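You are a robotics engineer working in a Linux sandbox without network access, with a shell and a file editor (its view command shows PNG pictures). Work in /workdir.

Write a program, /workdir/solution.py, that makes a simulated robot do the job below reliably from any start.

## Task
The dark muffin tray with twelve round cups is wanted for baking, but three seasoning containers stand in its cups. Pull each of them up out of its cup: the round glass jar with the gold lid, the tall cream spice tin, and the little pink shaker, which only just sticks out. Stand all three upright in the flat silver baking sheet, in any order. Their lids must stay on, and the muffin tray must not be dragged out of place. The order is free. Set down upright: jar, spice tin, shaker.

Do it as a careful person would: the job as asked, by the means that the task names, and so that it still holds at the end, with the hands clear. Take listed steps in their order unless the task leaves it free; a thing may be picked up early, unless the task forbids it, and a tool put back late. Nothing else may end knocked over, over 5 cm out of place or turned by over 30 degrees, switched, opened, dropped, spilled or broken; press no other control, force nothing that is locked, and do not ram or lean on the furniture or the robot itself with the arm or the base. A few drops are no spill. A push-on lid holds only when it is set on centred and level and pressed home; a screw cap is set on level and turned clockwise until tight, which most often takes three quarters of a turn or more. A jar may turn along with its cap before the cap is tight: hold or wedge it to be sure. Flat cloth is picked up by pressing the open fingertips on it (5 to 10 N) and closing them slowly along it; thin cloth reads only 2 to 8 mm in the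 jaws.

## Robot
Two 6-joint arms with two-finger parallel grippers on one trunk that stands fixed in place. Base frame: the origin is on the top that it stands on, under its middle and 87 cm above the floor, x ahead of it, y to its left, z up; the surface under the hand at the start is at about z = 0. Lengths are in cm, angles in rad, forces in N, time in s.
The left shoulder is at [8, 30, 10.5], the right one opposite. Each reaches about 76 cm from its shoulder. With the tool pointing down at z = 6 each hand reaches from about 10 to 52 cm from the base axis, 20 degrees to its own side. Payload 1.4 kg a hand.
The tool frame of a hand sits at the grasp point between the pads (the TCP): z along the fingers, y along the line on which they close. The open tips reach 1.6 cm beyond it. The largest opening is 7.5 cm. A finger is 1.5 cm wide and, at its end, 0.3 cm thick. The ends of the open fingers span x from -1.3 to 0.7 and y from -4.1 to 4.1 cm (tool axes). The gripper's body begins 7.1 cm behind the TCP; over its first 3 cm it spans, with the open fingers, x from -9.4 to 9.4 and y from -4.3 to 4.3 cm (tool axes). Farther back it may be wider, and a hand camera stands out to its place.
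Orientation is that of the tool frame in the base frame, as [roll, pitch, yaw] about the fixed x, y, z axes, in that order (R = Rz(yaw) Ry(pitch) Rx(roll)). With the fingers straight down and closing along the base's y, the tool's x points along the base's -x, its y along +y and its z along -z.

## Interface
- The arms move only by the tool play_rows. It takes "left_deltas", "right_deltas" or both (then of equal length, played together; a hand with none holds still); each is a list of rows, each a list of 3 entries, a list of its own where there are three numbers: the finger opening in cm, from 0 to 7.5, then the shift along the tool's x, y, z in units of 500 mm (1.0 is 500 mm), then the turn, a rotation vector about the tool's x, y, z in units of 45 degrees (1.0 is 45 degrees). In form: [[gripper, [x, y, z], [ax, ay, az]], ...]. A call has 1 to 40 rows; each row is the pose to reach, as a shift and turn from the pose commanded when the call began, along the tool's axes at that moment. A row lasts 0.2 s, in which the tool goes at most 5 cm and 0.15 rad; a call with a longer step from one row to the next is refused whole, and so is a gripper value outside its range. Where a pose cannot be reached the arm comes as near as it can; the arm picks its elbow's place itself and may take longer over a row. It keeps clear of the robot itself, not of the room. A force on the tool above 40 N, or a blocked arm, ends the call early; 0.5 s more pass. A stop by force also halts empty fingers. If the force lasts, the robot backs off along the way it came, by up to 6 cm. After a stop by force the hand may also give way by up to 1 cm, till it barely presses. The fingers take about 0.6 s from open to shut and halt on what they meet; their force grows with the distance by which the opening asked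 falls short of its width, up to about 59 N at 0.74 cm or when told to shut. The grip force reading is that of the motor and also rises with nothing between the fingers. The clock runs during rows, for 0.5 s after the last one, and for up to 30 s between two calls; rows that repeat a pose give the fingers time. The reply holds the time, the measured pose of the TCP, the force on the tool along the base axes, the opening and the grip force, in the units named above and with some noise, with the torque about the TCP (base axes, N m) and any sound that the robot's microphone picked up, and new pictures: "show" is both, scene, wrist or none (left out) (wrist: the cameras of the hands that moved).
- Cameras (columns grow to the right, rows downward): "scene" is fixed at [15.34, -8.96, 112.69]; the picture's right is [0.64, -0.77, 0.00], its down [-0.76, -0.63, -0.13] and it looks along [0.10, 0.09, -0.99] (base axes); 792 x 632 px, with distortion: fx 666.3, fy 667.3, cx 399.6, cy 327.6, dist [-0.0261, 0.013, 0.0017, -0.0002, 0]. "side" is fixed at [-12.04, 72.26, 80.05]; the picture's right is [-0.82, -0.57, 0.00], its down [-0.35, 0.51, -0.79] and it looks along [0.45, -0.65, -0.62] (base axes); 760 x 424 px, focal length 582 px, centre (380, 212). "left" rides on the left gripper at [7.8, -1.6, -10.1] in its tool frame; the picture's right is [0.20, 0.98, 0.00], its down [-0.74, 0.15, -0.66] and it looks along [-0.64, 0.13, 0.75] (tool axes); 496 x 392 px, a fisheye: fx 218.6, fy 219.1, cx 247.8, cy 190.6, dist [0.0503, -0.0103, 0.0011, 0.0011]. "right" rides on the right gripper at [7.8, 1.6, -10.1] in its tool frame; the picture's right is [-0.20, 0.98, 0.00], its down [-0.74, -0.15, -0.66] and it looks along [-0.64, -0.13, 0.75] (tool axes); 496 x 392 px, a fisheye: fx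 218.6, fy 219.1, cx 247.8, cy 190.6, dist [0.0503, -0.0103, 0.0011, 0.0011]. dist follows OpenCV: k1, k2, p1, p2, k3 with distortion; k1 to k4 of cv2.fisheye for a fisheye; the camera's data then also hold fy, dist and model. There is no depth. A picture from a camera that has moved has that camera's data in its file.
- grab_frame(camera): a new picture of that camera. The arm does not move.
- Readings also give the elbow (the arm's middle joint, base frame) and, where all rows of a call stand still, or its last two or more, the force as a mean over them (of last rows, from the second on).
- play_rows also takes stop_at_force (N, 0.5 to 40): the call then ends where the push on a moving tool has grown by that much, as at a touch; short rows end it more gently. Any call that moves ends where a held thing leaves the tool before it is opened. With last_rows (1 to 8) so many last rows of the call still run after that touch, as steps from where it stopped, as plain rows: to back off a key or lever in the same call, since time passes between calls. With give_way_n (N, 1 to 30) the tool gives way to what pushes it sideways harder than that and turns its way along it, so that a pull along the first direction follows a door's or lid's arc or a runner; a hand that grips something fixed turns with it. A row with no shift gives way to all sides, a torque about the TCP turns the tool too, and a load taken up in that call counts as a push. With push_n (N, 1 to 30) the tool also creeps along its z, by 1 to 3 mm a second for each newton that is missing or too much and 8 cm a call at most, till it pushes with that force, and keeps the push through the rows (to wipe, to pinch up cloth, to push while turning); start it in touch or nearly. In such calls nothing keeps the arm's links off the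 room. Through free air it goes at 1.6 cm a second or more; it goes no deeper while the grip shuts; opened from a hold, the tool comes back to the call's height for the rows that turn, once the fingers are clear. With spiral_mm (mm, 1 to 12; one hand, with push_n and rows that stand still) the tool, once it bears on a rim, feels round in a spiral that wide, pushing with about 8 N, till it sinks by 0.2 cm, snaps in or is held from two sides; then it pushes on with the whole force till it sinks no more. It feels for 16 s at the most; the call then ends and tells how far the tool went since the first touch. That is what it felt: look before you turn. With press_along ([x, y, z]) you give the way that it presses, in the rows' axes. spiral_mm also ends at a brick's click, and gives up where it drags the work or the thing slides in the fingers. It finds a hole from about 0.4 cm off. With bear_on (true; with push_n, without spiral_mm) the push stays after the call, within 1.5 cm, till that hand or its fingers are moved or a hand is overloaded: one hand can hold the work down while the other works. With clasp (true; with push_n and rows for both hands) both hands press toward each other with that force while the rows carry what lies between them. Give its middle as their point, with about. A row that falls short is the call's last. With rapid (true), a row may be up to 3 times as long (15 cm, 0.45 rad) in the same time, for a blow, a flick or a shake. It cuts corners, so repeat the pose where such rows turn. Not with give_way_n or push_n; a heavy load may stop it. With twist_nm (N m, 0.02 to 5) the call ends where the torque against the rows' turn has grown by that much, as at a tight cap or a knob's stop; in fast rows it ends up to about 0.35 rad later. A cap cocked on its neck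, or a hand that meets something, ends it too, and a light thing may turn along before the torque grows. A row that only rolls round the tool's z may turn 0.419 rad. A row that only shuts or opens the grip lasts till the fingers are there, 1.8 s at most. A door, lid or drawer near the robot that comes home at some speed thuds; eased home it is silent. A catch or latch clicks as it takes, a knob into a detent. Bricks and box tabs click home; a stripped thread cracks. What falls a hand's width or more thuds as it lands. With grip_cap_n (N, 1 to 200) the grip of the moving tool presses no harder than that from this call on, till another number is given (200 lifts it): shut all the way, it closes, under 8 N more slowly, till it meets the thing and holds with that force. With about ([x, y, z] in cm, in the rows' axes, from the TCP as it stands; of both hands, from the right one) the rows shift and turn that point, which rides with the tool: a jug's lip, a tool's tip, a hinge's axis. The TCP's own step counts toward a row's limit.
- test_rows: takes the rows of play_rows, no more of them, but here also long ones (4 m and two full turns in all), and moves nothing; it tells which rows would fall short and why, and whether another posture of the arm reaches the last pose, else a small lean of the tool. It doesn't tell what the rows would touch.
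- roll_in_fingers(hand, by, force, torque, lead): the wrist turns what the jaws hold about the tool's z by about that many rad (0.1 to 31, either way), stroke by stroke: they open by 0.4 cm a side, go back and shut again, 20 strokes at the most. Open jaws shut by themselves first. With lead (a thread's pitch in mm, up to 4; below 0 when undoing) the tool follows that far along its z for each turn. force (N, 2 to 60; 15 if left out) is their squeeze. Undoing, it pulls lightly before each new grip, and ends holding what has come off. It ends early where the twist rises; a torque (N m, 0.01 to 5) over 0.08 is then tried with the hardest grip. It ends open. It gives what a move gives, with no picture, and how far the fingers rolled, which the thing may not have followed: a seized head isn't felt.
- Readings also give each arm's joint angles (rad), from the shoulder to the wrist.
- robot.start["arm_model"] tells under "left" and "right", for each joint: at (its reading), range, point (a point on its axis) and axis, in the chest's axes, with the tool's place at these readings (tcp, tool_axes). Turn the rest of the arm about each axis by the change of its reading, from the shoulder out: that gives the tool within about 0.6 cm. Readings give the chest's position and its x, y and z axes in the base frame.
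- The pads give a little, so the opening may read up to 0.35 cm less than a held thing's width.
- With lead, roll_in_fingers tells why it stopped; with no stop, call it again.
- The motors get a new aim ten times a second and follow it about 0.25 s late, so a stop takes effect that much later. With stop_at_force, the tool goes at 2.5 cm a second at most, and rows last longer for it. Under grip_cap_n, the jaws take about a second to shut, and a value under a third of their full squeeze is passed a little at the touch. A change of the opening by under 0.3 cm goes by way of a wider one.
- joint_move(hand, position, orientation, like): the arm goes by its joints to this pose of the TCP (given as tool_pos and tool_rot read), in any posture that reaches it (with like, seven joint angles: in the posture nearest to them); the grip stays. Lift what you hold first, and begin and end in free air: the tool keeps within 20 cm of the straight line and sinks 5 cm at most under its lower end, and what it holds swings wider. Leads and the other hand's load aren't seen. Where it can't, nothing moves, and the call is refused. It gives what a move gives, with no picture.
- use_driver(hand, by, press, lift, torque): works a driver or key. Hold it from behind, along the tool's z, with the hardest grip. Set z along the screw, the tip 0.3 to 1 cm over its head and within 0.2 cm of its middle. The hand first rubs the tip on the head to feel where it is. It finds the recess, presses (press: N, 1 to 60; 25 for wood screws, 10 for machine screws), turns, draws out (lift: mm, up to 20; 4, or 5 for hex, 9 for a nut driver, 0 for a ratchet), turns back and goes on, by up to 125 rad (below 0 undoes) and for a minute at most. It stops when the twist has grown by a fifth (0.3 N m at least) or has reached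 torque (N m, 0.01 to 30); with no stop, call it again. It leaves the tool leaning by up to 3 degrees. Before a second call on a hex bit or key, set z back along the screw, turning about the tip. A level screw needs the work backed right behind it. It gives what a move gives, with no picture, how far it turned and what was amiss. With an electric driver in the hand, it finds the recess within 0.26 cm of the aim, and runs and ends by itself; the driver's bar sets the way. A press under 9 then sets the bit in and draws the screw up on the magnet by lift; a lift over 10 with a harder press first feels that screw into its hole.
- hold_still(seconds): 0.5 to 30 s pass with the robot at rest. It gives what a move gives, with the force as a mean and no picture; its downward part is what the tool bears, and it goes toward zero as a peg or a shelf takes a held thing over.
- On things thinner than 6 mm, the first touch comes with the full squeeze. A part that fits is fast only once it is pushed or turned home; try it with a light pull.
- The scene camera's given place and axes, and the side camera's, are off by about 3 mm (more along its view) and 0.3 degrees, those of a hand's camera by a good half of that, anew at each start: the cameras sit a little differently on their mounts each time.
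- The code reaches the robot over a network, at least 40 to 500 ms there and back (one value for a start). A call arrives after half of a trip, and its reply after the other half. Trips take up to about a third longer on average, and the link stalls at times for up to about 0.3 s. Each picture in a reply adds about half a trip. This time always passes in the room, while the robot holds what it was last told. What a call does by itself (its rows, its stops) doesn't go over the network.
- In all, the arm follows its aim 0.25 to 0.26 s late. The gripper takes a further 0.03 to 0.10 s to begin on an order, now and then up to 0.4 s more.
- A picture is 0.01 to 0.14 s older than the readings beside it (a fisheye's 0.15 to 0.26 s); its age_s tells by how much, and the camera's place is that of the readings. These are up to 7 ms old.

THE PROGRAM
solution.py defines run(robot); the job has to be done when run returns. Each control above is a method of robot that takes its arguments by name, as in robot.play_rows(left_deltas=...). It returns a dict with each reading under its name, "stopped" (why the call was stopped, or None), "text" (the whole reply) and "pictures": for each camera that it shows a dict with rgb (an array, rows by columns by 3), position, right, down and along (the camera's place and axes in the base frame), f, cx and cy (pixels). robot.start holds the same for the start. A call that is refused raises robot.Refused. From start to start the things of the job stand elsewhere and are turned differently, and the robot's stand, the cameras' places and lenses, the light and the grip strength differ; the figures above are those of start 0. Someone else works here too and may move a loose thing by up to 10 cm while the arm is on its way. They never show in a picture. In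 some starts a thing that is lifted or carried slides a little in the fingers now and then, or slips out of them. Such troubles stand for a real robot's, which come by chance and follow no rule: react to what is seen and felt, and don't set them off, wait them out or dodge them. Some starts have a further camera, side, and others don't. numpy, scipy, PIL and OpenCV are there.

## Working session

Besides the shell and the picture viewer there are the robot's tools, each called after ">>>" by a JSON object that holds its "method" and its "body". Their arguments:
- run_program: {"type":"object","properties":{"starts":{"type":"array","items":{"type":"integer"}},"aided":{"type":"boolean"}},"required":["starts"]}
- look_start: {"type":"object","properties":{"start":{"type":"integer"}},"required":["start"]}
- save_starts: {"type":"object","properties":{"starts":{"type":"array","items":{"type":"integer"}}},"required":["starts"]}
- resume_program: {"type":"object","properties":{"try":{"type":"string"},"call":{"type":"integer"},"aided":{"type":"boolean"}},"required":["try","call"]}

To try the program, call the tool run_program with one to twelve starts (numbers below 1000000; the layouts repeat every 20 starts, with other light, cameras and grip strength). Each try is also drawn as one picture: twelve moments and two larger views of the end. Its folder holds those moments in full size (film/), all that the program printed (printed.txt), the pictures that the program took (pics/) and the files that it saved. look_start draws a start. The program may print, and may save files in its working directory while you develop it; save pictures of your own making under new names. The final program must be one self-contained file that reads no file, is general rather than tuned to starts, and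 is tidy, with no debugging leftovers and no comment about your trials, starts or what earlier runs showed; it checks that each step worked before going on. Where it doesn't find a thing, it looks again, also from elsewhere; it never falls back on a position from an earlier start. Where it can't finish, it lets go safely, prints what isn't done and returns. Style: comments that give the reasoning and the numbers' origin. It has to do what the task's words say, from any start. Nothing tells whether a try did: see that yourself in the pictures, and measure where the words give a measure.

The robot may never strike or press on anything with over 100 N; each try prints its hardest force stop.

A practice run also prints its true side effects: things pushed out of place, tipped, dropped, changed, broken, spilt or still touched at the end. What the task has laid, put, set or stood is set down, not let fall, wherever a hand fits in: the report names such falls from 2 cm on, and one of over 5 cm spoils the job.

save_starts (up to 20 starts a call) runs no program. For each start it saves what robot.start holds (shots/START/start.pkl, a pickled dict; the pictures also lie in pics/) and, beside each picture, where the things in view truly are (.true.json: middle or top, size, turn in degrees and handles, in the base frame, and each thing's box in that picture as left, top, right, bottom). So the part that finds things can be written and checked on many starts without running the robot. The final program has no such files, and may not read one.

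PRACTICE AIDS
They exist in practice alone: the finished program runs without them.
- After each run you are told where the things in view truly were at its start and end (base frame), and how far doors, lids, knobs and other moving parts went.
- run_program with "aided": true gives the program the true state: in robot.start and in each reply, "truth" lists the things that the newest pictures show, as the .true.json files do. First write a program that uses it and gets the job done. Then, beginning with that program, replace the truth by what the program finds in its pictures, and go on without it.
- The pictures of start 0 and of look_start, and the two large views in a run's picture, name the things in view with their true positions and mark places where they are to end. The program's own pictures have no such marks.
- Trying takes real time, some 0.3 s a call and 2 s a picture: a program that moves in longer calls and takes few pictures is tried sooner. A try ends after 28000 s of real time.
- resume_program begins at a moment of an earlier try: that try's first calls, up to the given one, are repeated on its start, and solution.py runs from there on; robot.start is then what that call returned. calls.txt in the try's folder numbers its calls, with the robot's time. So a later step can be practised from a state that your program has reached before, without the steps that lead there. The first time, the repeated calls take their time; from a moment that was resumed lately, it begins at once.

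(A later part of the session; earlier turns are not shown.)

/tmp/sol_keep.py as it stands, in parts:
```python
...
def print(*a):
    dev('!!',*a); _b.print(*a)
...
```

View /workdir/runs/037_start190/film.png

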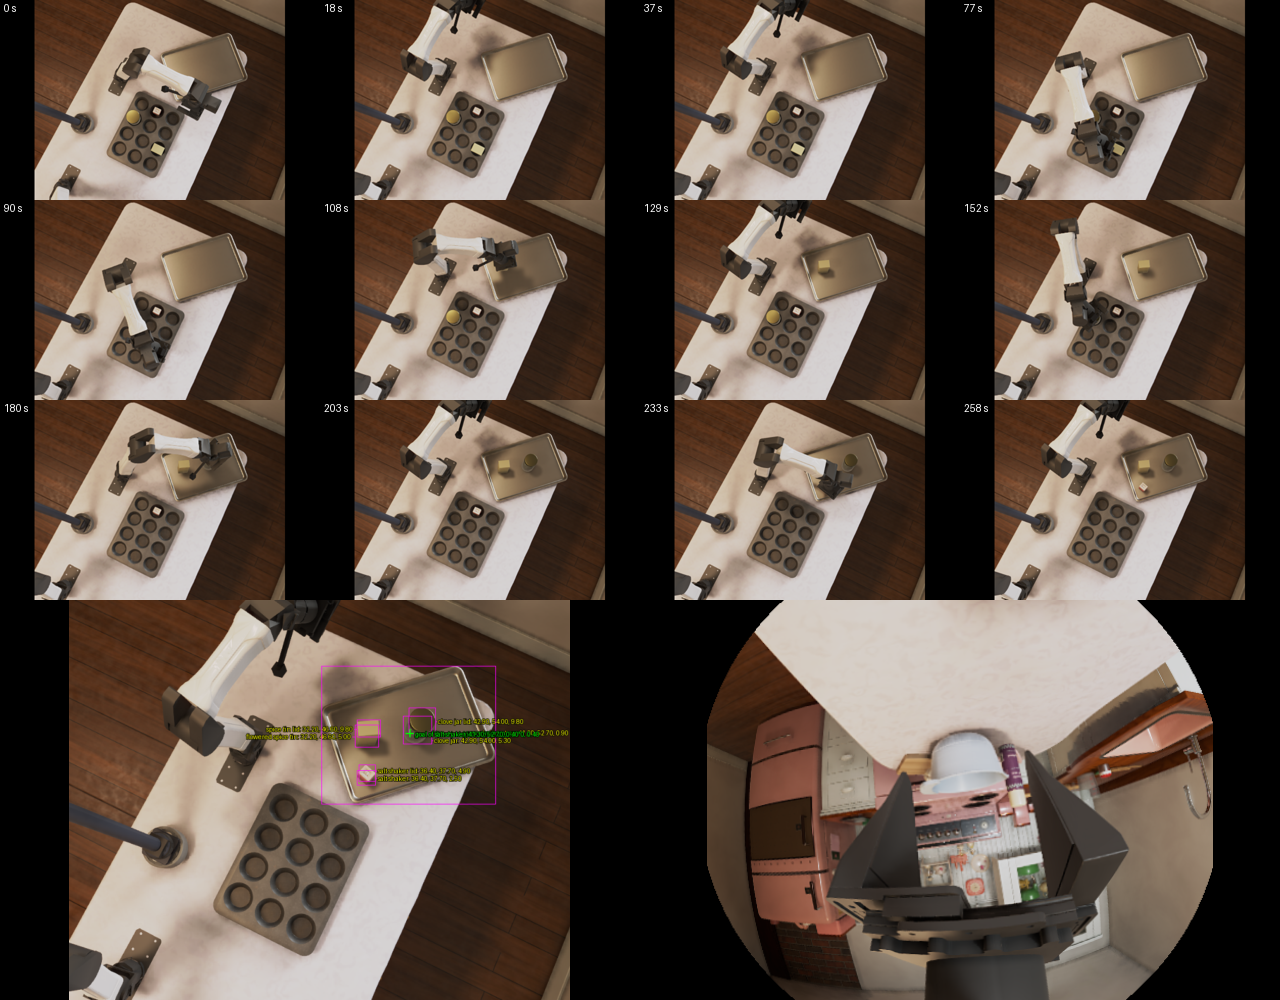

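View /workdir/runs/037_start195/film.png

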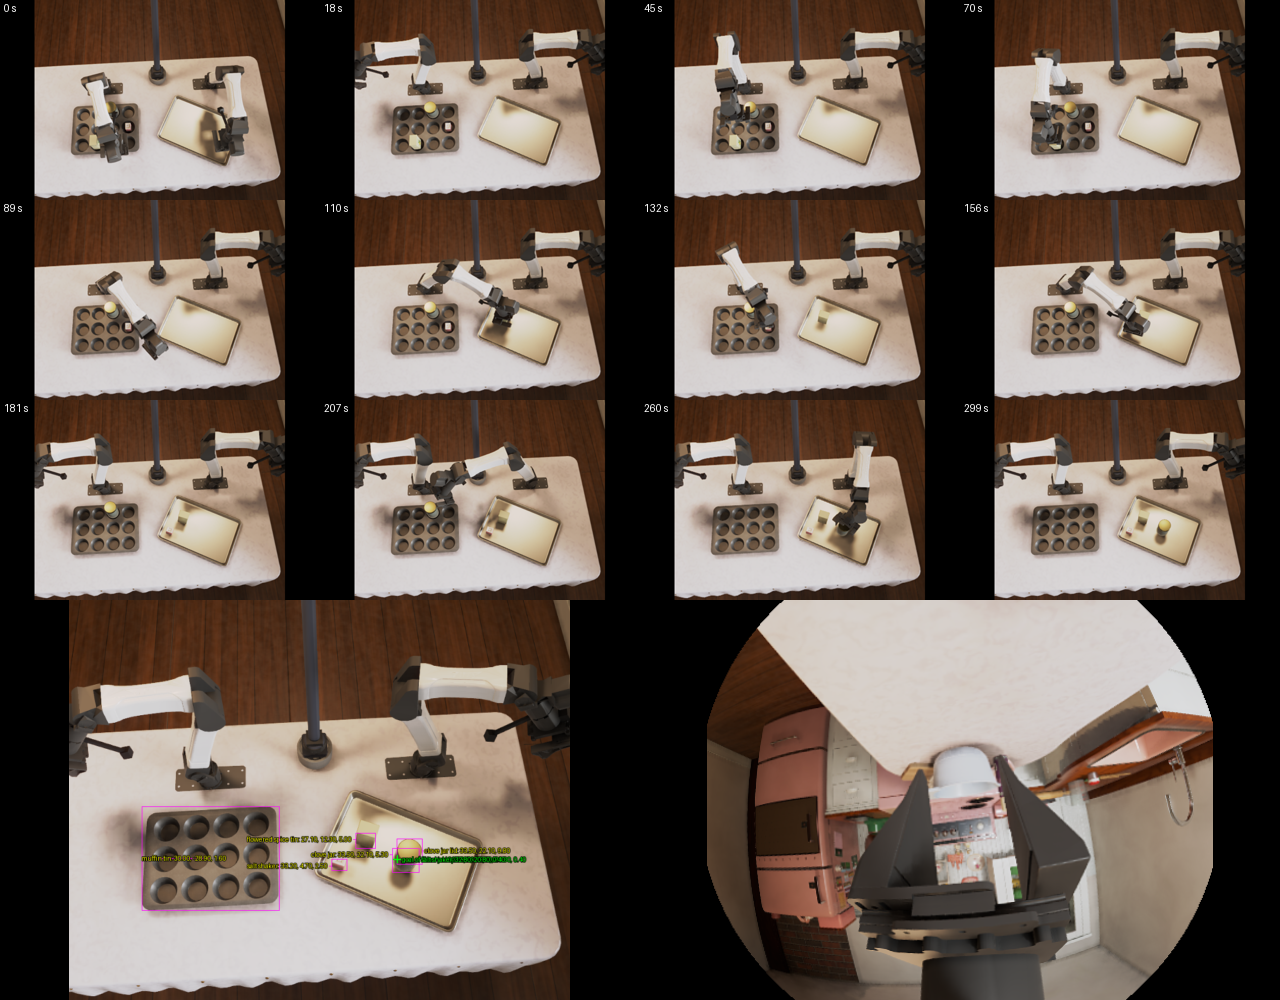

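```bash
cd /workdir && cat > t_fin.py <<'E'
import numpy as np
D={186:((36.9,30.0,-8),(36.6,25.3,-142),(24.0,25.4,-107),(28.5,33.6,-143)),
187:((36.7,24.8,-19),(38.3,26.4,-111),(25.7,24.2,-111),(39.0,15.9,-158)),
188:((42.0,31.8,-180),(42.4,31.6,-121),(31.8,27.8,-116),(30.9,36.9,-136)),
189:((33.5,-32.2,2),(34.0,-34.0,-83),(23.5,-28.0,-76),(38.1,-24.4,-35)),
190:((41.3,52.7,-136),(42.9,54.0,-96),(32.2,46.6,-148),(36.4,37.7,164)),
191:((34.9,17.8,8),(35.7,15.4,-156),(24.2,20.6,-126),(24.5,10.7,-113)),
192:((36.0,20.0,-6),(26.0,20.1,-142),(43.2,19.3,-129),(35.7,11.9,-139)),
193:((46.0,1.1,-179),(36.2,4.7,-129),(44.4,-4.0,-147),(32.5,-7.3,-95)),
194:((38.5,30.2,-36),(37.4,31.7,-118),(43.3,22.1,-126),(26.5,32.7,-112)),
195:((32.8,20.8,-117),(33.5,22.1,-158),(27.1,12.3,-112),(33.2,4.7,-112)),
196:((28.7,28.7,-96),(26.2,24.7,-136),(34.3,15.6,-122),(19.7,16.2,167)),
197:((36.8,-28.6,136),(37.6,-25.1,-47),(32.4,-14.7,-60),(25.8,-24.5,77))}
def R(a):
    a=np.radians(a);return np.array([[np.cos(a),-np.sin(a)],[np.sin(a),np.cos(a)]])
H=np.array([35.5,23.5])/2
for s,(sh,j,t,k) in D.items():
    out=[]
    for o,sz in ((j,None),(t,(5,3.5)),(k,(3.4,2.8))):
        if sz is None:
            p=R(sh[2]).T@(np.array(o[:2])-sh[:2]); m=(H-abs(p)).min()-3.1
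        else:
            c=np.array([[a*sz[0]/2,b*sz[1]/2] for a in(-1,1) for b in(-1,1)])@R(o[2]).T+o[:2]
            p=(c-sh[:2])@R(sh[2]); m=(H-abs(p)).min()
        out.append(round(float(m),1))
    print(s,out)
E
python3 t_fin.py; for s in 186 187 190 194 195; do echo "== $s"; awk '{print $2,$3,$4}' runs/037_start$s/calls.txt | head -3; done; sed -n 1,110p runs/037_start195/calls.txt | cut -c1-150
```

```text
186 [4.0, 2.7, 6.7]
187 [6.6, 5.0, 1.9]
188 [8.5, 4.7, 4.5]
189 [6.8, 4.4, 2.0]
190 [8.5, 4.2, 1.7]
191 [6.2, 4.5, 4.0]
192 [4.7, 7.7, 1.5]
193 [4.9, 3.9, 1.7]
194 [8.1, 5.5, 4.7]
195 [8.6, 4.9, 1.8]
196 [6.6, 2.1, 2.2]
197 [5.6, 2.0, 4.9]
== 186
0.1 s grab_frame
9.9 s play_rows
16.7 s play_rows
== 187
0.1 s grab_frame
10.0 s play_rows
16.9 s play_rows
== 190
0.3 s grab_frame
10.6 s play_rows
17.6 s play_rows
== 194
0.1 s grab_frame
9.9 s play_rows
16.7 s play_rows
== 195
0.2 s grab_frame
10.3 s play_rows
18.1 s play_rows
1 0.2 s grab_frame
2 10.3 s play_rows
3 18.1 s play_rows
4 18.4 s grab_frame
5 30.8 s play_rows
6 31.1 s grab_frame
7 39.5 s play_rows
8 44.7 s play_rows
9 45.0 s grab_frame
10 63.3 s play_rows
11 63.6 s grab_frame
12 67.2 s grab_frame
13 69.7 s play_rows
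14 70.0 s grab_frame
15 72.8 s play_rows
16 74.4 s play_rows
17 77.1 s play_rows
18 79.1 s play_rows
19 79.4 s grab_frame
20 82.3 s play_rows
21 82.6 s grab_frame
22 85.7 s play_rows
23 86.0 s grab_frame
24 89.0 s play_rows
25 89.3 s grab_frame
26 92.4 s play_rows
27 92.7 s grab_frame
28 95.8 s play_rows
29 96.1 s grab_frame
30 97.0 s grab_frame
31 102.2 s play_rows
32 103.6 s play_rows
33 105.0 s play_rows
34 106.4 s play_rows
35 106.8 s grab_frame
36 109.6 s play_rows
37 112.6 s play_rows
38 121.5 s play_rows
39 121.8 s grab_frame
40 132.4 s play_rows
41 132.7 s grab_frame
42 136.0 s grab_frame
43 138.2 s play_rows
44 138.5 s grab_frame
45 141.4 s play_rows
46 143.2 s play_rows
47 145.4 s play_rows
48 148.1 s play_rows
49 148.4 s grab_frame
50 154.6 s play_rows
51 154.9 s grab_frame
52 155.8 s grab_frame
53 160.8 s play_rows
54 162.2 s play_rows
55 163.7 s play_rows
56 165.1 s play_rows
57 166.5 s play_rows
58 166.8 s grab_frame
59 169.6 s play_rows
60 172.6 s play_rows
61 181.1 s play_rows
62 181.4 s grab_frame
63 195.3 s play_rows
64 195.6 s grab_frame
65 206.9 s play_rows
66 207.2 s grab_frame
67 210.6 s grab_frame
68 212.9 s play_rows
69 213.2 s grab_frame
70 216.0 s play_rows
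71 217.6 s play_rows
72 219.8 s play_rows
73 221.7 s play_rows
74 222.0 s grab_frame
75 224.8 s play_rows
76 225.1 s grab_frame
77 227.9 s play_rows
78 228.2 s grab_frame
79 230.9 s play_rows
80 231.2 s grab_frame
81 233.9 s play_rows
82 234.3 s grab_frame
83 237.2 s play_rows
84 237.5 s grab_frame
85 240.2 s play_rows
86 240.5 s grab_frame
87 243.7 s play_rows
88 243.9 s grab_frame
89 245.0 s grab_frame
90 249.9 s play_rows
91 251.3 s play_rows
92 252.7 s play_rows
93 254.1 s play_rows
94 255.5 s play_rows
95 256.9 s play_rows
96 257.2 s grab_frame
97 259.9 s play_rows
98 262.9 s play_rows
99 270.3 s play_rows
100 270.6 s grab_frame
101 284.6 s play_rows
102 284.9 s grab_frame
103 298.5 s play_rows
```

```bash
cd /workdir && sed -n 1,620p solution.py
```

```text
"""Move the jar, the spice tin and the shaker from the muffin tray to the baking sheet.

Lengths are in cm, angles in rad, forces in N; places are in the base frame.
"""
import itertools
from contextlib import contextmanager
from dataclasses import dataclass, field, replace
from functools import cached_property

import cv2
import numpy as np
from scipy.ndimage import gaussian_filter1d, maximum_filter1d, median_filter, uniform_filter1d
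from scipy.spatial.transform import Rotation, Slerp

UP = np.array([0.0, 0.0, 1.0])
DEG = np.pi / 180

# ------------------------------------------------------------------ the things

# Measured sizes of the muffin tray (four by three conical cups) and of the baking sheet.
TRAY_HALF, TRAY_CORNER, TRAY_TOP = (17.5, 13.25), 2.5, 3.3
CUPS = np.array([(u, v) for u in (-12, -4, 4, 12) for v in (-8.25, 0, 8.25)])
CUP_RIM, CUP_SEAT = 3.5, 3.0       # the jar and the tin are too wide to sink below the seat
CUP_WALL = (2.5, 3.05, CUP_RIM), (0.4, CUP_SEAT, TRAY_TOP)      # radii and their heights
SHEET_HALF, SHEET_CORNER, SHEET_TOP = (19.5, 13.5), 2.3, 1.8
SHEET_FLOOR_HALF, SHEET_FLOOR = (17.75, 11.75), 0.4
SHEET_WALL = (-1.75, -1.4, -0.6), (SHEET_FLOOR, 0.7, SHEET_TOP)      # distances from its outer edge and their heights


@dataclass(frozen=True, eq=False)
class Kind:
    name: str
    half: tuple        # half length and half width of the body
    height: float      # with the lid
    lid: float         # height of the lid
    rounding: float    # rounded edges show this far inside the box or the cylinder
    is_round: bool
    hold: float        # the pads pinch it this high over its foot
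    short: float       # and this far short of its axis
    play: float        # how much wider than the body the jaws open on the way in
    lean: float        # best lean of the fingers from straight down


# The pads reach 2.5 to 3 cm up from where they pinch, and they pop a push-on lid if they bear on it.
# So the tin is held low, with 3 cm to slide before they meet its brim, and with their middle on its
# axis so that it slides without swinging. The shaker is held deep in its cup, by steep fingers that fit in
# beside it. The jar is held at the height of its weight, with its lid just clear of the gripper's body.
JAR = Kind("jar", (3.1, 3.1), 10.2, 1.2, 0.1, True, 5.0, 0.0, 1.3, 45 * DEG)
TIN = Kind("spice tin", (2.5, 1.75), 9.6, 0.5, 0.1, False, 2.4, 0.75, 3.0, 30 * DEG)
SHAKER = Kind("shaker", (1.7, 1.4), 4.7, 0.5, 0.0, False, 1.7, -0.1, 0.9, 15 * DEG)
KINDS = (JAR, TIN, SHAKER)
STANDS = 20 * DEG       # a thing that leans more than this has toppled


def about_z(angle):
    """Rotation matrices about the vertical."""
    cos, sin, zero = np.cos(angle), np.sin(angle), np.zeros(np.shape(angle))
    return np.stack([cos, -sin, zero, sin, cos, zero, zero, zero, zero + 1], -1).reshape(np.shape(angle) + (3, 3))


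def turned(rotvec):
    return Rotation.from_rotvec(np.reshape(rotvec, (-1, 3))).as_matrix().reshape(np.shape(rotvec) + (3,))


def turn_between(start, end):
    """Rotation vector, in base axes, that takes the axes `start` to `end`."""
    return Rotation.from_matrix(end @ start.T).as_rotvec()


def wrap(angle):
    return (angle + np.pi) % (2 * np.pi) - np.pi


@dataclass
class Pose:
    """A place and axes (columns). Both may have leading dimensions, for many poses at once."""
    at: np.ndarray
    axes: np.ndarray

    def __getitem__(self, index):
        return Pose(self.at[index], self.axes[index])

    def __matmul__(self, other):
        return Pose(self.at + (self.axes @ other.at[..., None])[..., 0], self.axes @ other.axes)

    def inverse(self):
        back = np.swapaxes(self.axes, -1, -2)
        return Pose(-(back @ self.at[..., None])[..., 0], back)

    def place(self, points):
        """Points given in this frame, in the base frame."""
        return points @ np.swapaxes(self.axes, -1, -2) + self.at[..., None, :]

    def local(self, points):
        """Points of the base frame, in this (single) frame."""
        return (points - self.at) @ self.axes

    def shifted(self, by):
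        return Pose(self.at + by, self.axes)

    def backed(self, by):
        """Moved back along its own z."""
        return Pose(self.at - by * self.axes[..., 2], self.axes)

    @property
    def yaw(self):
        return np.arctan2(self.axes[..., 1, 0], self.axes[..., 0, 0])


def standing(x, y, z, yaw):
    x, y, z, yaw = np.broadcast_arrays(x, y, z, yaw)
    return Pose(np.stack([x, y, z], -1).astype(float), about_z(yaw))


def leaning(at, heading, lean):
    """Tool poses whose jaws close level and whose fingers lean from straight down toward `heading`."""
    heading, lean, _ = np.broadcast_arrays(heading, lean, np.asarray(at)[..., 0])
    ch, sh, cl, sl = np.cos(heading), np.sin(heading), np.cos(lean), np.sin(lean)
    columns = ([-cl * ch, -cl * sh, -sl], [-sh, ch, 0 * ch], [sl * ch, sl * sh, -cl])
    axes = np.stack([np.stack(c, -1) for c in columns], -1)
    return Pose(np.broadcast_to(at, heading.shape + (3,)).astype(float), axes)


NOWHERE = standing(-1000, 0, 0, 0)       # for what has not been seen yet


def close_to(pose, other, distance, angle):
    return np.linalg.norm(pose.at - other.at) < distance and np.linalg.norm(turn_between(pose.axes, other.axes)) < angle


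@dataclass
class World:
    """Where things are. A thing's frame lies in the middle of its foot, with x along its length."""
    tray: Pose
    sheet: Pose
    things: dict = field(default_factory=dict)

    def without(self, kind):
        return replace(self, things={k: p for k, p in self.things.items() if k is not kind})

    def with_thing(self, kind, pose):
        return replace(self, things={**self.things, kind: pose})

    def with_flats(self, tray, sheet):
        """The tray and the sheet in new places. What stands on them goes along."""
        things = dict(self.things)
        for before, now, half in ((self.tray, tray, TRAY_HALF), (self.sheet, sheet, SHEET_HALF)):
            things.update({kind: now @ before.inverse() @ pose for kind, pose in self.things.items()
                           if outside(before.local(pose.at), half) < 0})
        return World(tray, sheet, things)


def outside(points, half):
    """Distance of points from a rectangle round the origin, negative inside."""
    dx, dy = np.abs(points[..., 0]) - half[0], np.abs(points[..., 1]) - half[1]
    return joined(dx, dy)


def joined(a, b):
    """Signed distance from a body, given the signed distances along two crossing directions."""
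    return np.hypot(np.maximum(a, 0), np.maximum(b, 0)) + np.minimum(np.maximum(a, b), 0)


def from_thing(kind, pose, points):
    q = pose.local(points)
    side = np.hypot(q[..., 0], q[..., 1]) - kind.half[0] if kind.is_round else outside(q, kind.half)
    return joined(side, np.abs(q[..., 2] - kind.height / 2) - kind.height / 2)


def skin(kind, rings=5):
    """Rings of eight points round a thing, from its foot to its top."""
    angle = np.arange(8) * np.pi / 4
    ring = np.stack([np.cos(angle), np.sin(angle)], -1)
    ring = (ring if kind.is_round else np.round(ring)) * kind.half
    return np.array([(x, y, z) for z in np.linspace(0, kind.height, rings) for x, y in ring])


def middle_of(kind, pose):
    return Pose(pose.at + pose.axes[..., 2] * kind.height / 2, pose.axes)


def tilt_of(pose):
    return np.arccos(np.clip(pose.axes[..., 2, 2], -1, 1))


def from_ground(world, points):
    """Distance from the counter, the sheet's rim and the tray, the latter taken as a solid block."""
    z = points[..., 2]
    tray = joined(outside(world.tray.local(points), TRAY_HALF), z - TRAY_TOP)
    rim_half = (SHEET_HALF[0] - SHEET_FLOOR_HALF[0]) / 2
    rim = joined(np.abs(outside(world.sheet.local(points), SHEET_HALF) + rim_half) - rim_half, z - SHEET_TOP)
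    return np.minimum(np.minimum(tray, rim), z - SHEET_FLOOR)


def ground_height(world, points):
    """What a thing comes to rest on under these points."""
    in_tray, off_sheet = world.tray.local(points), outside(world.sheet.local(points), SHEET_HALF)
    column = np.clip(np.floor(in_tray[..., 0] / 8) * 8 + 4, -12, 12)
    row = np.clip(np.round(in_tray[..., 1] / 8.25), -1, 1) * 8.25
    off_cup = np.hypot(in_tray[..., 0] - column, in_tray[..., 1] - row)
    return np.select([off_sheet < 0, outside(in_tray, TRAY_HALF) < 0],
                     [np.interp(off_sheet, *SHEET_WALL), np.interp(off_cup, *CUP_WALL)])


def let_down(kind, middles, world):
    """Poses of a thing, given those of its middle, moved straight down or up till it touches the ground."""
    poses = middles.backed(kind.height / 2)
    points = poses.place(skin(kind, 11))
    return poses.shifted(UP * (ground_height(world, points) - points[..., 2]).max(-1)[..., None])


def settled(kind, poses, world):
    """Many poses, each let down and tipped step by step to where its middle lies lowest: where it would rest.

    What has an end in a cup is only let down, as it may be wedged there at any angle.
    """
    middles, rows = middle_of(kind, poses), np.arange(len(poses.at))
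    points = let_down(kind, middles, world).place(skin(kind))
    loose = ~((points[..., 2] < TRAY_TOP - 0.05) & (outside(world.tray.local(points), TRAY_HALF) < 0)).any(1)
    for step in np.array([16, 16, 16, 8, 8, 4, 2, 1]) * DEG:
        level = np.swapaxes(middles.axes, 1, 2) * (1, 1, 0)      # it tips about those of its axes that lie level
        tips = turned(step * loose[:, None, None] * np.concatenate([0 * level[:, :1], level, -level], 1))
        trials = middle_of(kind, let_down(kind, Pose(middles.at[:, None], tips @ middles.axes[:, None]), world))
        middles = trials[rows, (trials.at[..., 2] + 0.01 * (np.arange(7) > 0)).argmin(1)]
    return middles.backed(kind.height / 2)


def from_things(world, points):
    gap = np.full(points.shape[:-1], np.inf)
    for kind, pose in world.things.items():
        gap = np.minimum(gap, from_thing(kind, pose, points))
    return gap


# ------------------------------------------------------------------ the arms

FULL_OPENING = 7.5
FINGER_TIPS = 1.6      # beyond the TCP
PINCH = 0.9            # the pads press hardest near their tips, this far beyond the TCP
MAST_RADIUS, SHOULDER_RADIUS = 5.5, 6.0      # the trunk at the origin and the arms' own mounts


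def finger_corners(opening):
    """The corners of each finger and points along its outer edge, in tool axes."""
    edge = np.linspace((0.7, 0.3, 1.6), (0.7, 1.2, -1.5), 12)
    one = np.array([(0.7, 0, 1.6), (-1.3, 0, 1.6), (-1.3, 0.3, 1.6), *edge,
                    (0.7, 3.1, -5.6), (0.7, 2.8, -7.1), (0.7, 0, -7.1), (-7.5, 0, -7.1)]) + (0, opening / 2, 0)
    return np.array([one, one * (1, -1, 1)])


def tool_reading(reply, side):
    return Pose(np.array(reply[f"{side}_tool_pos"]), Rotation.from_euler("xyz", reply[f"{side}_tool_rot"]).as_matrix())


class Linkage:
    """One arm: a base turn, three parallel pitch joints, a wrist yaw and a roll whose axes cross."""

    def __init__(self, side, start):
        model, chest = start["arm_model"][side], np.array(start["chest position"])
        point, axis = np.array(model["point"]) + chest, np.array(model["axis"])
        self.side, self.sign = side, 1 if side == "left" else -1
        self.base = point[0, :2]
        self.shoulder = np.linalg.norm(point[1, :2] - self.base), point[1, 2]
        forearm = point[4] - point[3]
        cross = point[6] + axis[6] * ((point[5] - point[6]) @ axis[6])
        self.links = [np.linalg.norm(v) for v in (point[3] - point[1], forearm, cross - point[4])]
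        self.cross = np.array(model["tool_axes"]) @ (cross - model["tcp"] - chest)
        # The forearm is cranked: it does not point the way that the joint readings add up to.
        self.crank = model["at"][1] + model["at"][3] - np.arctan2(np.linalg.norm(forearm[:2]), forearm[2])
        self.limits = np.array(model["range"])[[1, 3, 4, 5, 6]]
        # The readings err as if each joint's zero were off by a degree or two, and besides by small
        # shifts of the base and of the tool. These twelve numbers are learnt from the hand's camera.
        self.offsets = np.zeros(12)
        self.doubt = np.diag(np.square([1.7 * DEG] * 6 + [0.7, 0.7, 0.15] + [0.2] * 3))
        self.home = self.joint_motions(tool_reading(start, side))[:3]
        self.tried = []       # the tool poses at which it has set out to grip something

    def bearing(self, at):
        return np.arctan2(at[..., 1] - self.base[1], at[..., 0] - self.base[0])

    def distance(self, at):
        return np.linalg.norm(at[..., :2] - self.base, axis=-1)

    def solve(self, tool):
        """For tool poses: the reserve to the limits of reach (cm), the wrist's yaw and the joints' places."""
        upper, fore, short = self.links
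        cross = tool.at + tool.axes @ self.cross
        bearing = self.bearing(cross)
        out = about_z(bearing)[..., 0]
        across = np.cross(UP, out)
        x, z = tool.axes[..., 0], tool.axes[..., 2]
        yaw = np.arcsin(np.clip((z * across).sum(-1), -1, 1))
        pitch = np.arctan2((z * out).sum(-1), z[..., 2]) % (2 * np.pi)

        def pointing(angle):
            return out * np.sin(angle)[..., None] + UP * np.cos(angle)[..., None]

        shoulder = np.append(self.base, self.shoulder[1]) + out * self.shoulder[0]
        wrist = cross - short * pointing(pitch)
        span = np.linalg.norm(wrist - shoulder, axis=-1)
        bend = np.arccos(np.clip((span ** 2 - upper ** 2 - fore ** 2) / (2 * upper * fore), -1, 1))
        raised = (np.arctan2(((wrist - shoulder) * out).sum(-1), (wrist - shoulder)[..., 2])
                  - np.arctan2(fore * np.sin(bend), upper + fore * np.cos(bend)))
        unrolled = np.cross(across, pointing(pitch))
        roll = np.arctan2((x * np.cross(z, unrolled)).sum(-1), (x * unrolled).sum(-1))
        joints = np.stack([raised, bend + self.crank, pitch - raised - bend - self.crank, yaw + np.pi / 2, roll], -1)
        to_limit = np.minimum(joints - self.limits[:, 0], self.limits[:, 1] - joints).min(-1)
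        # An angle counts by the arc that it moves the tool through, on a lever of about 15 cm.
        reserve = np.minimum(upper + fore - span, 15 * np.minimum(to_limit, 110 * DEG - np.abs(bearing)))
        return reserve, yaw, np.stack([shoulder, shoulder + upper * pointing(raised), wrist, cross], -2)

    def joint_motions(self, tool):
        """The tool's shift and turn (rows) for a small turn of each joint (columns)."""
        shoulder, elbow, wrist, cross = np.moveaxis(self.solve(tool)[2], -2, 0)
        across = about_z(self.bearing(cross))[..., 1]
        base = 0 * cross + np.append(self.base, 0)
        axes = np.stack([0 * cross + UP, across, across, across, np.cross(across, cross - wrist) / self.links[2],
                         tool.axes[..., 2]], -2)
        levers = tool.at[..., None, :] - np.stack([base, shoulder, elbow, wrist, cross, cross], -2)
        return np.swapaxes(np.concatenate([np.cross(axes, levers), axes], -1), -1, -2)
< truncated lines 321-338 >
...ed(true, true, -1), -1)

    def learn(self, read, error, information):
        """A Kalman update by the error that is left at this pose, as the hand's camera has measured it."""
        # Sag and friction add about a millimetre and a third of a degree from one pose to the next.
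        self.doubt = self.doubt + np.diag(np.square([0.2 * DEG] * 6 + [0.1] * 6))
        terms = self.error_terms(read)
        self.doubt = np.linalg.inv(np.linalg.inv(self.doubt) + terms.T @ information @ terms)
        self.offsets = self.offsets + self.doubt @ terms.T @ information @ error

    def hand_balls(self):
        """Balls (x, y, z, radius in tool axes) that cover the gripper's body, its motor and its camera."""
        body = [(x, y, -8.6, 1.7) for x in (0, -4, -8) for y in (-3.3, 0, 3.3)]
        corners = [(-8.6, y, -7.2, 1.9) for y in (-3.3, 3.3)]
        motor = [(-4.4, 0, z, 3.4) for z in (-12, -16)]
        camera = [(7.8, -1.6 * self.sign, -10.1, 2.0)]
        stalk = [(5, -1.1 * self.sign, -11.5, 1.2), (2, -0.5 * self.sign, -13, 1.2)]
        return np.array(body + corners + motor + camera + stalk)

    @staticmethod
    def finger_balls(opening):
        """The same for the fingers: thin at the tips, ribbed and broad toward the body."""
        one = np.array([(-0.3, 0.1, 0.9, 0.8), (-0.4, 0.4, -1.2, 1.0), (-0.5, 1.0, -3.6, 1.3), (-0.5, 1.6, -6.2, 1.6),
                        (-3.5, 0.3, -3.5, 1.0), (-6.5, 0.3, -6.2, 1.0)]) + (0, opening / 2, 0, 0)
        return np.concatenate([one, one * (1, -1, 1, 1)])

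    @staticmethod
    def arm_balls(joints):
        """Centres and radii of balls along the upper arm, the forearm, the wrist and the motor that juts from it."""
        share = np.array([0.25, 0.5, 0.75, 1.0])[:, None]
        centres = [joints[..., k, None, :] * (1 - share) + joints[..., k + 1, None, :] * share for k in range(3)]
        shoulder, _, wrist, cross = np.moveaxis(joints[..., None, :], -3, 0)
        jut = np.cross(cross - wrist, np.cross(UP, cross - shoulder))
        centres.append(cross + jut / np.linalg.norm(jut, axis=-1, keepdims=True) * [[4.5], [7.5]])
        return np.concatenate(centres, -2), np.array([4, 4, 4.5, 6, 5, 4, 4, 5, 4.5, 4.5, 4.5, 4.5, 4, 4])


# ------------------------------------------------------------------ pictures and outlines

def sample(image, pixels):
    """The image's values at these pixels, interpolated; zero outside it."""
    flat = np.float32(np.clip(pixels, -10, 5000)).reshape(-1, 2)
    padded = np.concatenate([flat, np.zeros((-len(flat) % 1024, 2), np.float32)]).reshape(-1, 1024, 2)
    values = cv2.remap(image, padded, None, cv2.INTER_LINEAR).reshape((-1,) + image.shape[2:])
    return values[:len(flat)].reshape(pixels.shape[:-1] + image.shape[2:])


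def edge_field(rgb):
    """Each pixel's edge as contrast times (cos, sin) of twice its direction, in units of the picture's grain.

    The doubled angle makes light-to-dark and dark-to-light the same, and lets clutter average to zero.
    """
    smooth = cv2.GaussianBlur(np.float32(rgb), (0, 0), 0.9)
    level = cv2.GaussianBlur(smooth.mean(2), (0, 0), 6)[..., None] + 25
    gx, gy = cv2.Scharr(smooth, -1, 1, 0) / level, cv2.Scharr(smooth, -1, 0, 1) / level
    tensor = np.dstack([(gx * gx - gy * gy).sum(2), 2 * (gx * gy).sum(2)])
    contrast = np.sqrt(np.linalg.norm(tensor, axis=2))
    grain = max(np.median(contrast[rgb.max(2) > 12]), 0.15)
    return tensor / (contrast[..., None] + 1e-6) / np.float32(grain)


def saturated(edges):
    """So that a faint edge counts nearly as much as a glaring one, and grain hardly at all."""
    contrast = np.linalg.norm(edges, axis=-1, keepdims=True)
    return edges * contrast / (contrast ** 2 + 9)


class Picture:
    """One camera's picture with its lens and place. `covered` marks the pixels that show the robot."""

    def __init__(self, data):
        self.rgb = np.asarray(data["rgb"])
        axes = np.stack([data["right"], data["down"], data["along"]], -1)
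        self.pose = Pose(np.array(data["position"], float), Rotation.from_matrix(axes).as_matrix())
        self.focal = np.array([data["f"], data.get("fy", data["f"])])
        self.centre = np.array([data["cx"], data["cy"]])
        self.dist, self.fisheye = data.get("dist"), data.get("model") == "fisheye"
        self.edges = edge_field(self.rgb)
        self.covered = np.ones(self.rgb.shape[:2], np.uint8)
        self.covered[4:-4, 4:-4] = 0
        if self.fisheye:
            # The picture ends in a black circle, which is no edge of anything.
            rows, columns = np.indices(self.covered.shape)
            self.covered[np.hypot(columns - self.centre[0], rows - self.centre[1]) > 1.12 * self.focal[0]] = 1
        self.blurred = {}
        self.earlier = None       # a picture from the same place, if there is one

    @cached_property
    def tint(self):
        """Lightness, warmth and greenness, as log ratios to the white counter, which undoes a colour cast.

        The lamps are warmer than the daylight, so white, grey and silver vary in warmth, but not in greenness.
        """
        logs = np.log(cv2.GaussianBlur(np.float32(self.rgb), (0, 0), 1.2) + 4)
        light = logs.mean(2)
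        low, high = np.percentile(light, (80, 93))       # the counter is the largest bright thing in view
        red, green, blue = np.moveaxis(logs - np.median(logs[(light >= low) & (light <= high)], 0), -1, 0)
        return np.dstack([(red + green + blue) / 3, red - blue, 2.2 * green - 1.2 * red - blue])

    @cached_property
    def changed(self):
        """From 0 to 1, how surely a pixel differs from the earlier picture. Shadows count for little."""
        if not self.earlier:
            return np.ones(self.covered.shape, np.float32)
        difference = np.linalg.norm((self.tint - self.earlier.tint) * np.float32((0.5, 0.5, 2)), axis=2)
        return np.maximum(np.clip((difference - 2 * np.median(difference)) / 0.08, 0, 1), self.earlier.covered)

    def project(self, points):
        x, y, z = np.moveaxis(self.pose.local(points), -1, 0)
        if self.fisheye:
            off_axis = np.hypot(x, y) + 1e-9
            angle = np.arctan2(off_axis, z)
            scale = angle * np.polyval([*self.dist[::-1], 1], np.minimum(angle, 1.3) ** 2) / off_axis
            u, v = x * scale, y * scale
        else:
            u, v = x / np.maximum(z, 1), y / np.maximum(z, 1)
            if self.dist is not None:
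                k1, k2, p1, p2, k3 = self.dist
                r2 = np.minimum(u * u + v * v, 1.5)
                radial = 1 + r2 * (k1 + r2 * (k2 + r2 * k3))
                u, v = (u * radial + 2 * p1 * u * v + p2 * (r2 + 2 * u * u),
                        v * radial + 2 * p2 * u * v + p1 * (r2 + 2 * v * v))
        return np.stack([u, v], -1) * self.focal + self.centre

    def cover(self, corners, margin):
        """Mark the convex body with these corners as robot, with a margin in pixels."""
        hull = cv2.convexHull(np.int32(np.clip(self.project(corners), -3000, 3000)))
        cv2.fillConvexPoly(self.covered, hull, 1)
        cv2.polylines(self.covered, [np.concatenate([hull, hull[:1]])], True, 1, 2 * margin)
        self.blurred = {}

    def shows(self, points):
        return sample(1 - self.covered, self.project(points)) > 0

    def evidence(self, blur):
        """The saturated edges, smeared so that an outline that is a few pixels off still feels them."""
        if blur not in self.blurred:
            field_ = saturated(self.edges) * (1 - self.covered)[..., None]
            self.blurred[blur] = cv2.GaussianBlur(field_, (0, 0), blur) * np.float32(np.hypot(1, blur / 1.5))
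        return self.blurred[blur]


PIECE = 0.02         # a piece of edge is two points this close: a place and a direction
EDGE_STEP = 0.3      # from piece to piece, on a container


def edges_along(corners, step, closed=False):
    """Short pieces (pairs of points) spaced along a polyline."""
    corners = np.array(corners, float)
    if closed:
        corners = np.concatenate([corners, corners[:1]])
    run = np.concatenate([[0], np.cumsum(np.linalg.norm(np.diff(corners, axis=0), axis=1))])
    count = max(int(run[-1] / step), 2)
    at = (np.arange(count)[:, None] + 0.5) * run[-1] / count + (0, PIECE)
    return np.stack([np.interp(at, run, corners[:, k]) for k in range(3)], -1)


def rounded(half, corner, z, step, middle=(0, 0)):
    """Pieces along a level rectangle with round corners; a circle where the corners meet."""
    angle = (np.arange(48) + 0.5) * np.pi / 24
    ring = np.stack([np.cos(angle), np.sin(angle)], -1)
    ring = ring * corner + np.sign(ring) * (np.array(half) - corner) + middle
    return edges_along(np.column_stack([ring, np.full(48, z)]), step, closed=True)


TRAY_OUTLINE = np.concatenate([rounded(TRAY_HALF, TRAY_CORNER, TRAY_TOP, 0.8)]
                              + [rounded((CUP_RIM, CUP_RIM), CUP_RIM, TRAY_TOP, 0.8, cup) for cup in CUPS])
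# The sheet shows three lines: the two sides of its rolled rim, and the sheen where its wall meets its floor.
SHEET_OUTLINE = np.concatenate([rounded(np.subtract(SHEET_HALF, inset), SHEET_CORNER - inset, z, 0.8)
                                for inset, z in ((0.1, 1.7), (0.55, 1.8), (1.4, 0.7))])


@dataclass
class Shape:
    """How a container looks: pieces of edge, and dabs of colour."""
    pieces: np.ndarray
    normals: np.ndarray      # of the two faces that end in a piece, times their widths; zero where it always shows
    dabs: np.ndarray
    dab_normals: np.ndarray
    on_lid: np.ndarray


def box_edges(half, height, step):
    low, high = np.array([-half[0], -half[1], 0]), np.array([half[0], half[1], height])
    for i, j in itertools.combinations(range(3), 2):
        for side_i, side_j in itertools.product((-1, 1), repeat=2):
            ends = np.array([low, high])
            ends[:, i], ends[:, j] = (high if side_i > 0 else low)[i], (high if side_j > 0 else low)[j]
            pieces = edges_along(ends, step)
            normals = side_i * (high - low)[j] * np.eye(3)[i], side_j * (high - low)[i] * np.eye(3)[j]
            yield pieces, np.broadcast_to(normals, pieces.shape)


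def can_edges(kind, step):
    """The edges of the tin or the shaker: the body's, those of the lid's top, and the seam between."""
    for pieces, normals in box_edges(np.subtract(kind.half, kind.rounding), kind.height, step):
        if normals[0, 1, 2] <= 0:
            yield pieces, normals
    for pieces, normals in box_edges(kind.half, kind.height, step):
        if normals[0, 1, 2] > 0:
            yield pieces, normals
            yield pieces - UP * kind.lid, normals[:, [0, 0]] * kind.lid / kind.height


def jar_edges(kind, step):
    """The jar's edges for a camera that lies along its x."""
    outer, lid, seam = kind.half[0], kind.half[0] - kind.rounding, kind.height - kind.lid
    inner = outer - 0.2           # the glass is this thick, and its foot is rounded by as much
    for r, z, facing in ((lid, kind.height - 0.05, 1), (lid, seam, 0), (inner, 0.15, -1)):
        pieces = rounded((r, r), r, z, step)
        side = pieces[:, 0] * (1, 1, 0) / r * (kind.height if facing else kind.lid)
        yield pieces, np.stack([side, side * (not facing) + UP * facing * 2 * r], 1)
    # A line of sight grazes it 75 degrees round from a hand's camera and 90 from afar.
    for r, bottom, top in ((outer, 0.6, seam - 1.1), (inner, 0.6, seam - 1.1), (lid, seam, kind.height)):
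        for angle in (-80 * DEG, 80 * DEG):
            pieces = edges_along([(r * np.cos(angle), r * np.sin(angle), z) for z in (bottom, top)],
                                 2 * step if r == inner else step)
            yield pieces, np.zeros(pieces.shape)


def shape_of(kind, step=EDGE_STEP):
    seam = kind.height - kind.lid
    parts = jar_edges(kind, step) if kind.is_round else can_edges(kind, step)
    grid = [np.array((u, v)) for u in (-0.55, 0, 0.55) for v in (-0.55, 0, 0.55)]
    dabs = [((*(g * kind.half), kind.height), UP, True) for g in grid]
    for normal in ((1, 0, 0), (-1, 0, 0), (0, 1, 0), (0, -1, 0)):
        for u, v in grid:
            across = np.add(normal[:2], np.array(normal[1::-1]) * u) * kind.half
            across /= np.hypot(1, u) if kind.is_round else 1
            dabs.append(((*across, seam * (0.55 + v / 2)), normal, False))
            if kind.is_round and v == 0:       # only the jar's lid is high enough to show its colour from the side
                dabs.append(((*across, seam + kind.lid / 2), normal, True))
    return Shape(*(np.concatenate(column) for column in zip(*parts)), *(np.array(column) for column in zip(*dabs)))


SHAPES = {kind: shape_of(kind) for kind in KINDS}


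def facing(kind, pose, eye):
    """The pose itself, but the round jar turned about its axis toward the camera."""
    if not kind.is_round:
        return pose
    sight = ((eye - pose.at)[..., None, :] @ pose.axes)[..., 0, :]
    return Pose(pose.at, pose.axes @ about_z(np.arctan2(sight[..., 1], sight[..., 0])))


def sight_lines(points, pose, picture):
    """The ways from a shape's points to the camera, in the shape's axes, for one or many poses."""
    return (picture.pose.at - pose.at)[..., None, :] @ pose.axes - points


def edges_shown(pieces, normals, pose, picture):
    """An edge shows where a face that ends in it looks toward the camera. A face that shows only
    a pixel or two wide counts as turned away, or its two edges would both claim one line in the picture."""
    sight = sight_lines(pieces[:, 0], pose, picture)
    widths = picture.focal[0] * np.maximum(*((sight * normals[:, k]).sum(-1) for k in (0, 1))) / (sight ** 2).sum(-1)
    return (widths > 3) | ~normals.any((1, 2))


def thing_outline(kind, pose, picture):
    """The edges that a thing turns to a camera, in the base frame."""
    shape, pose = SHAPES[kind], facing(kind, pose, picture.pose.at)
    return placed(pose, shape.pieces[edges_shown(shape.pieces, shape.normals, pose, picture)])


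def placed(pose, pieces):
    return pieces @ pose.axes.T + pose.at


def unhidden(picture, points, world):
    """Which of these points neither a container nor the tray hides from the camera."""
    sight = picture.pose.at - points
    reach = np.linalg.norm(sight, axis=-1, keepdims=True)
    steps = np.minimum(np.arange(0.5, 30, 0.7)[:, None, None], reach)
    free = from_things(world, points + steps * sight / reach).min(0) > 0.15
    # A line of sight that begins under the tray's top has to leave by a cup's mouth, or beside the tray.
    sunk = points[:, 2] < TRAY_TOP - 0.05
    exit_ = world.tray.local(points + sight * ((TRAY_TOP - points[:, 2]) / np.maximum(sight[:, 2], 1e-3))[:, None])
    start = world.tray.local(points)
    cup = CUPS[np.linalg.norm(start[:, None, :2] - CUPS, axis=2).argmin(1)]
    by_mouth = np.linalg.norm(exit_[:, :2] - cup, axis=1) < CUP_RIM - 0.1
    beside = (outside(start, TRAY_HALF) > 0) & (outside(exit_, TRAY_HALF) > 0)
    return free & (~sunk | by_mouth | beside)
```

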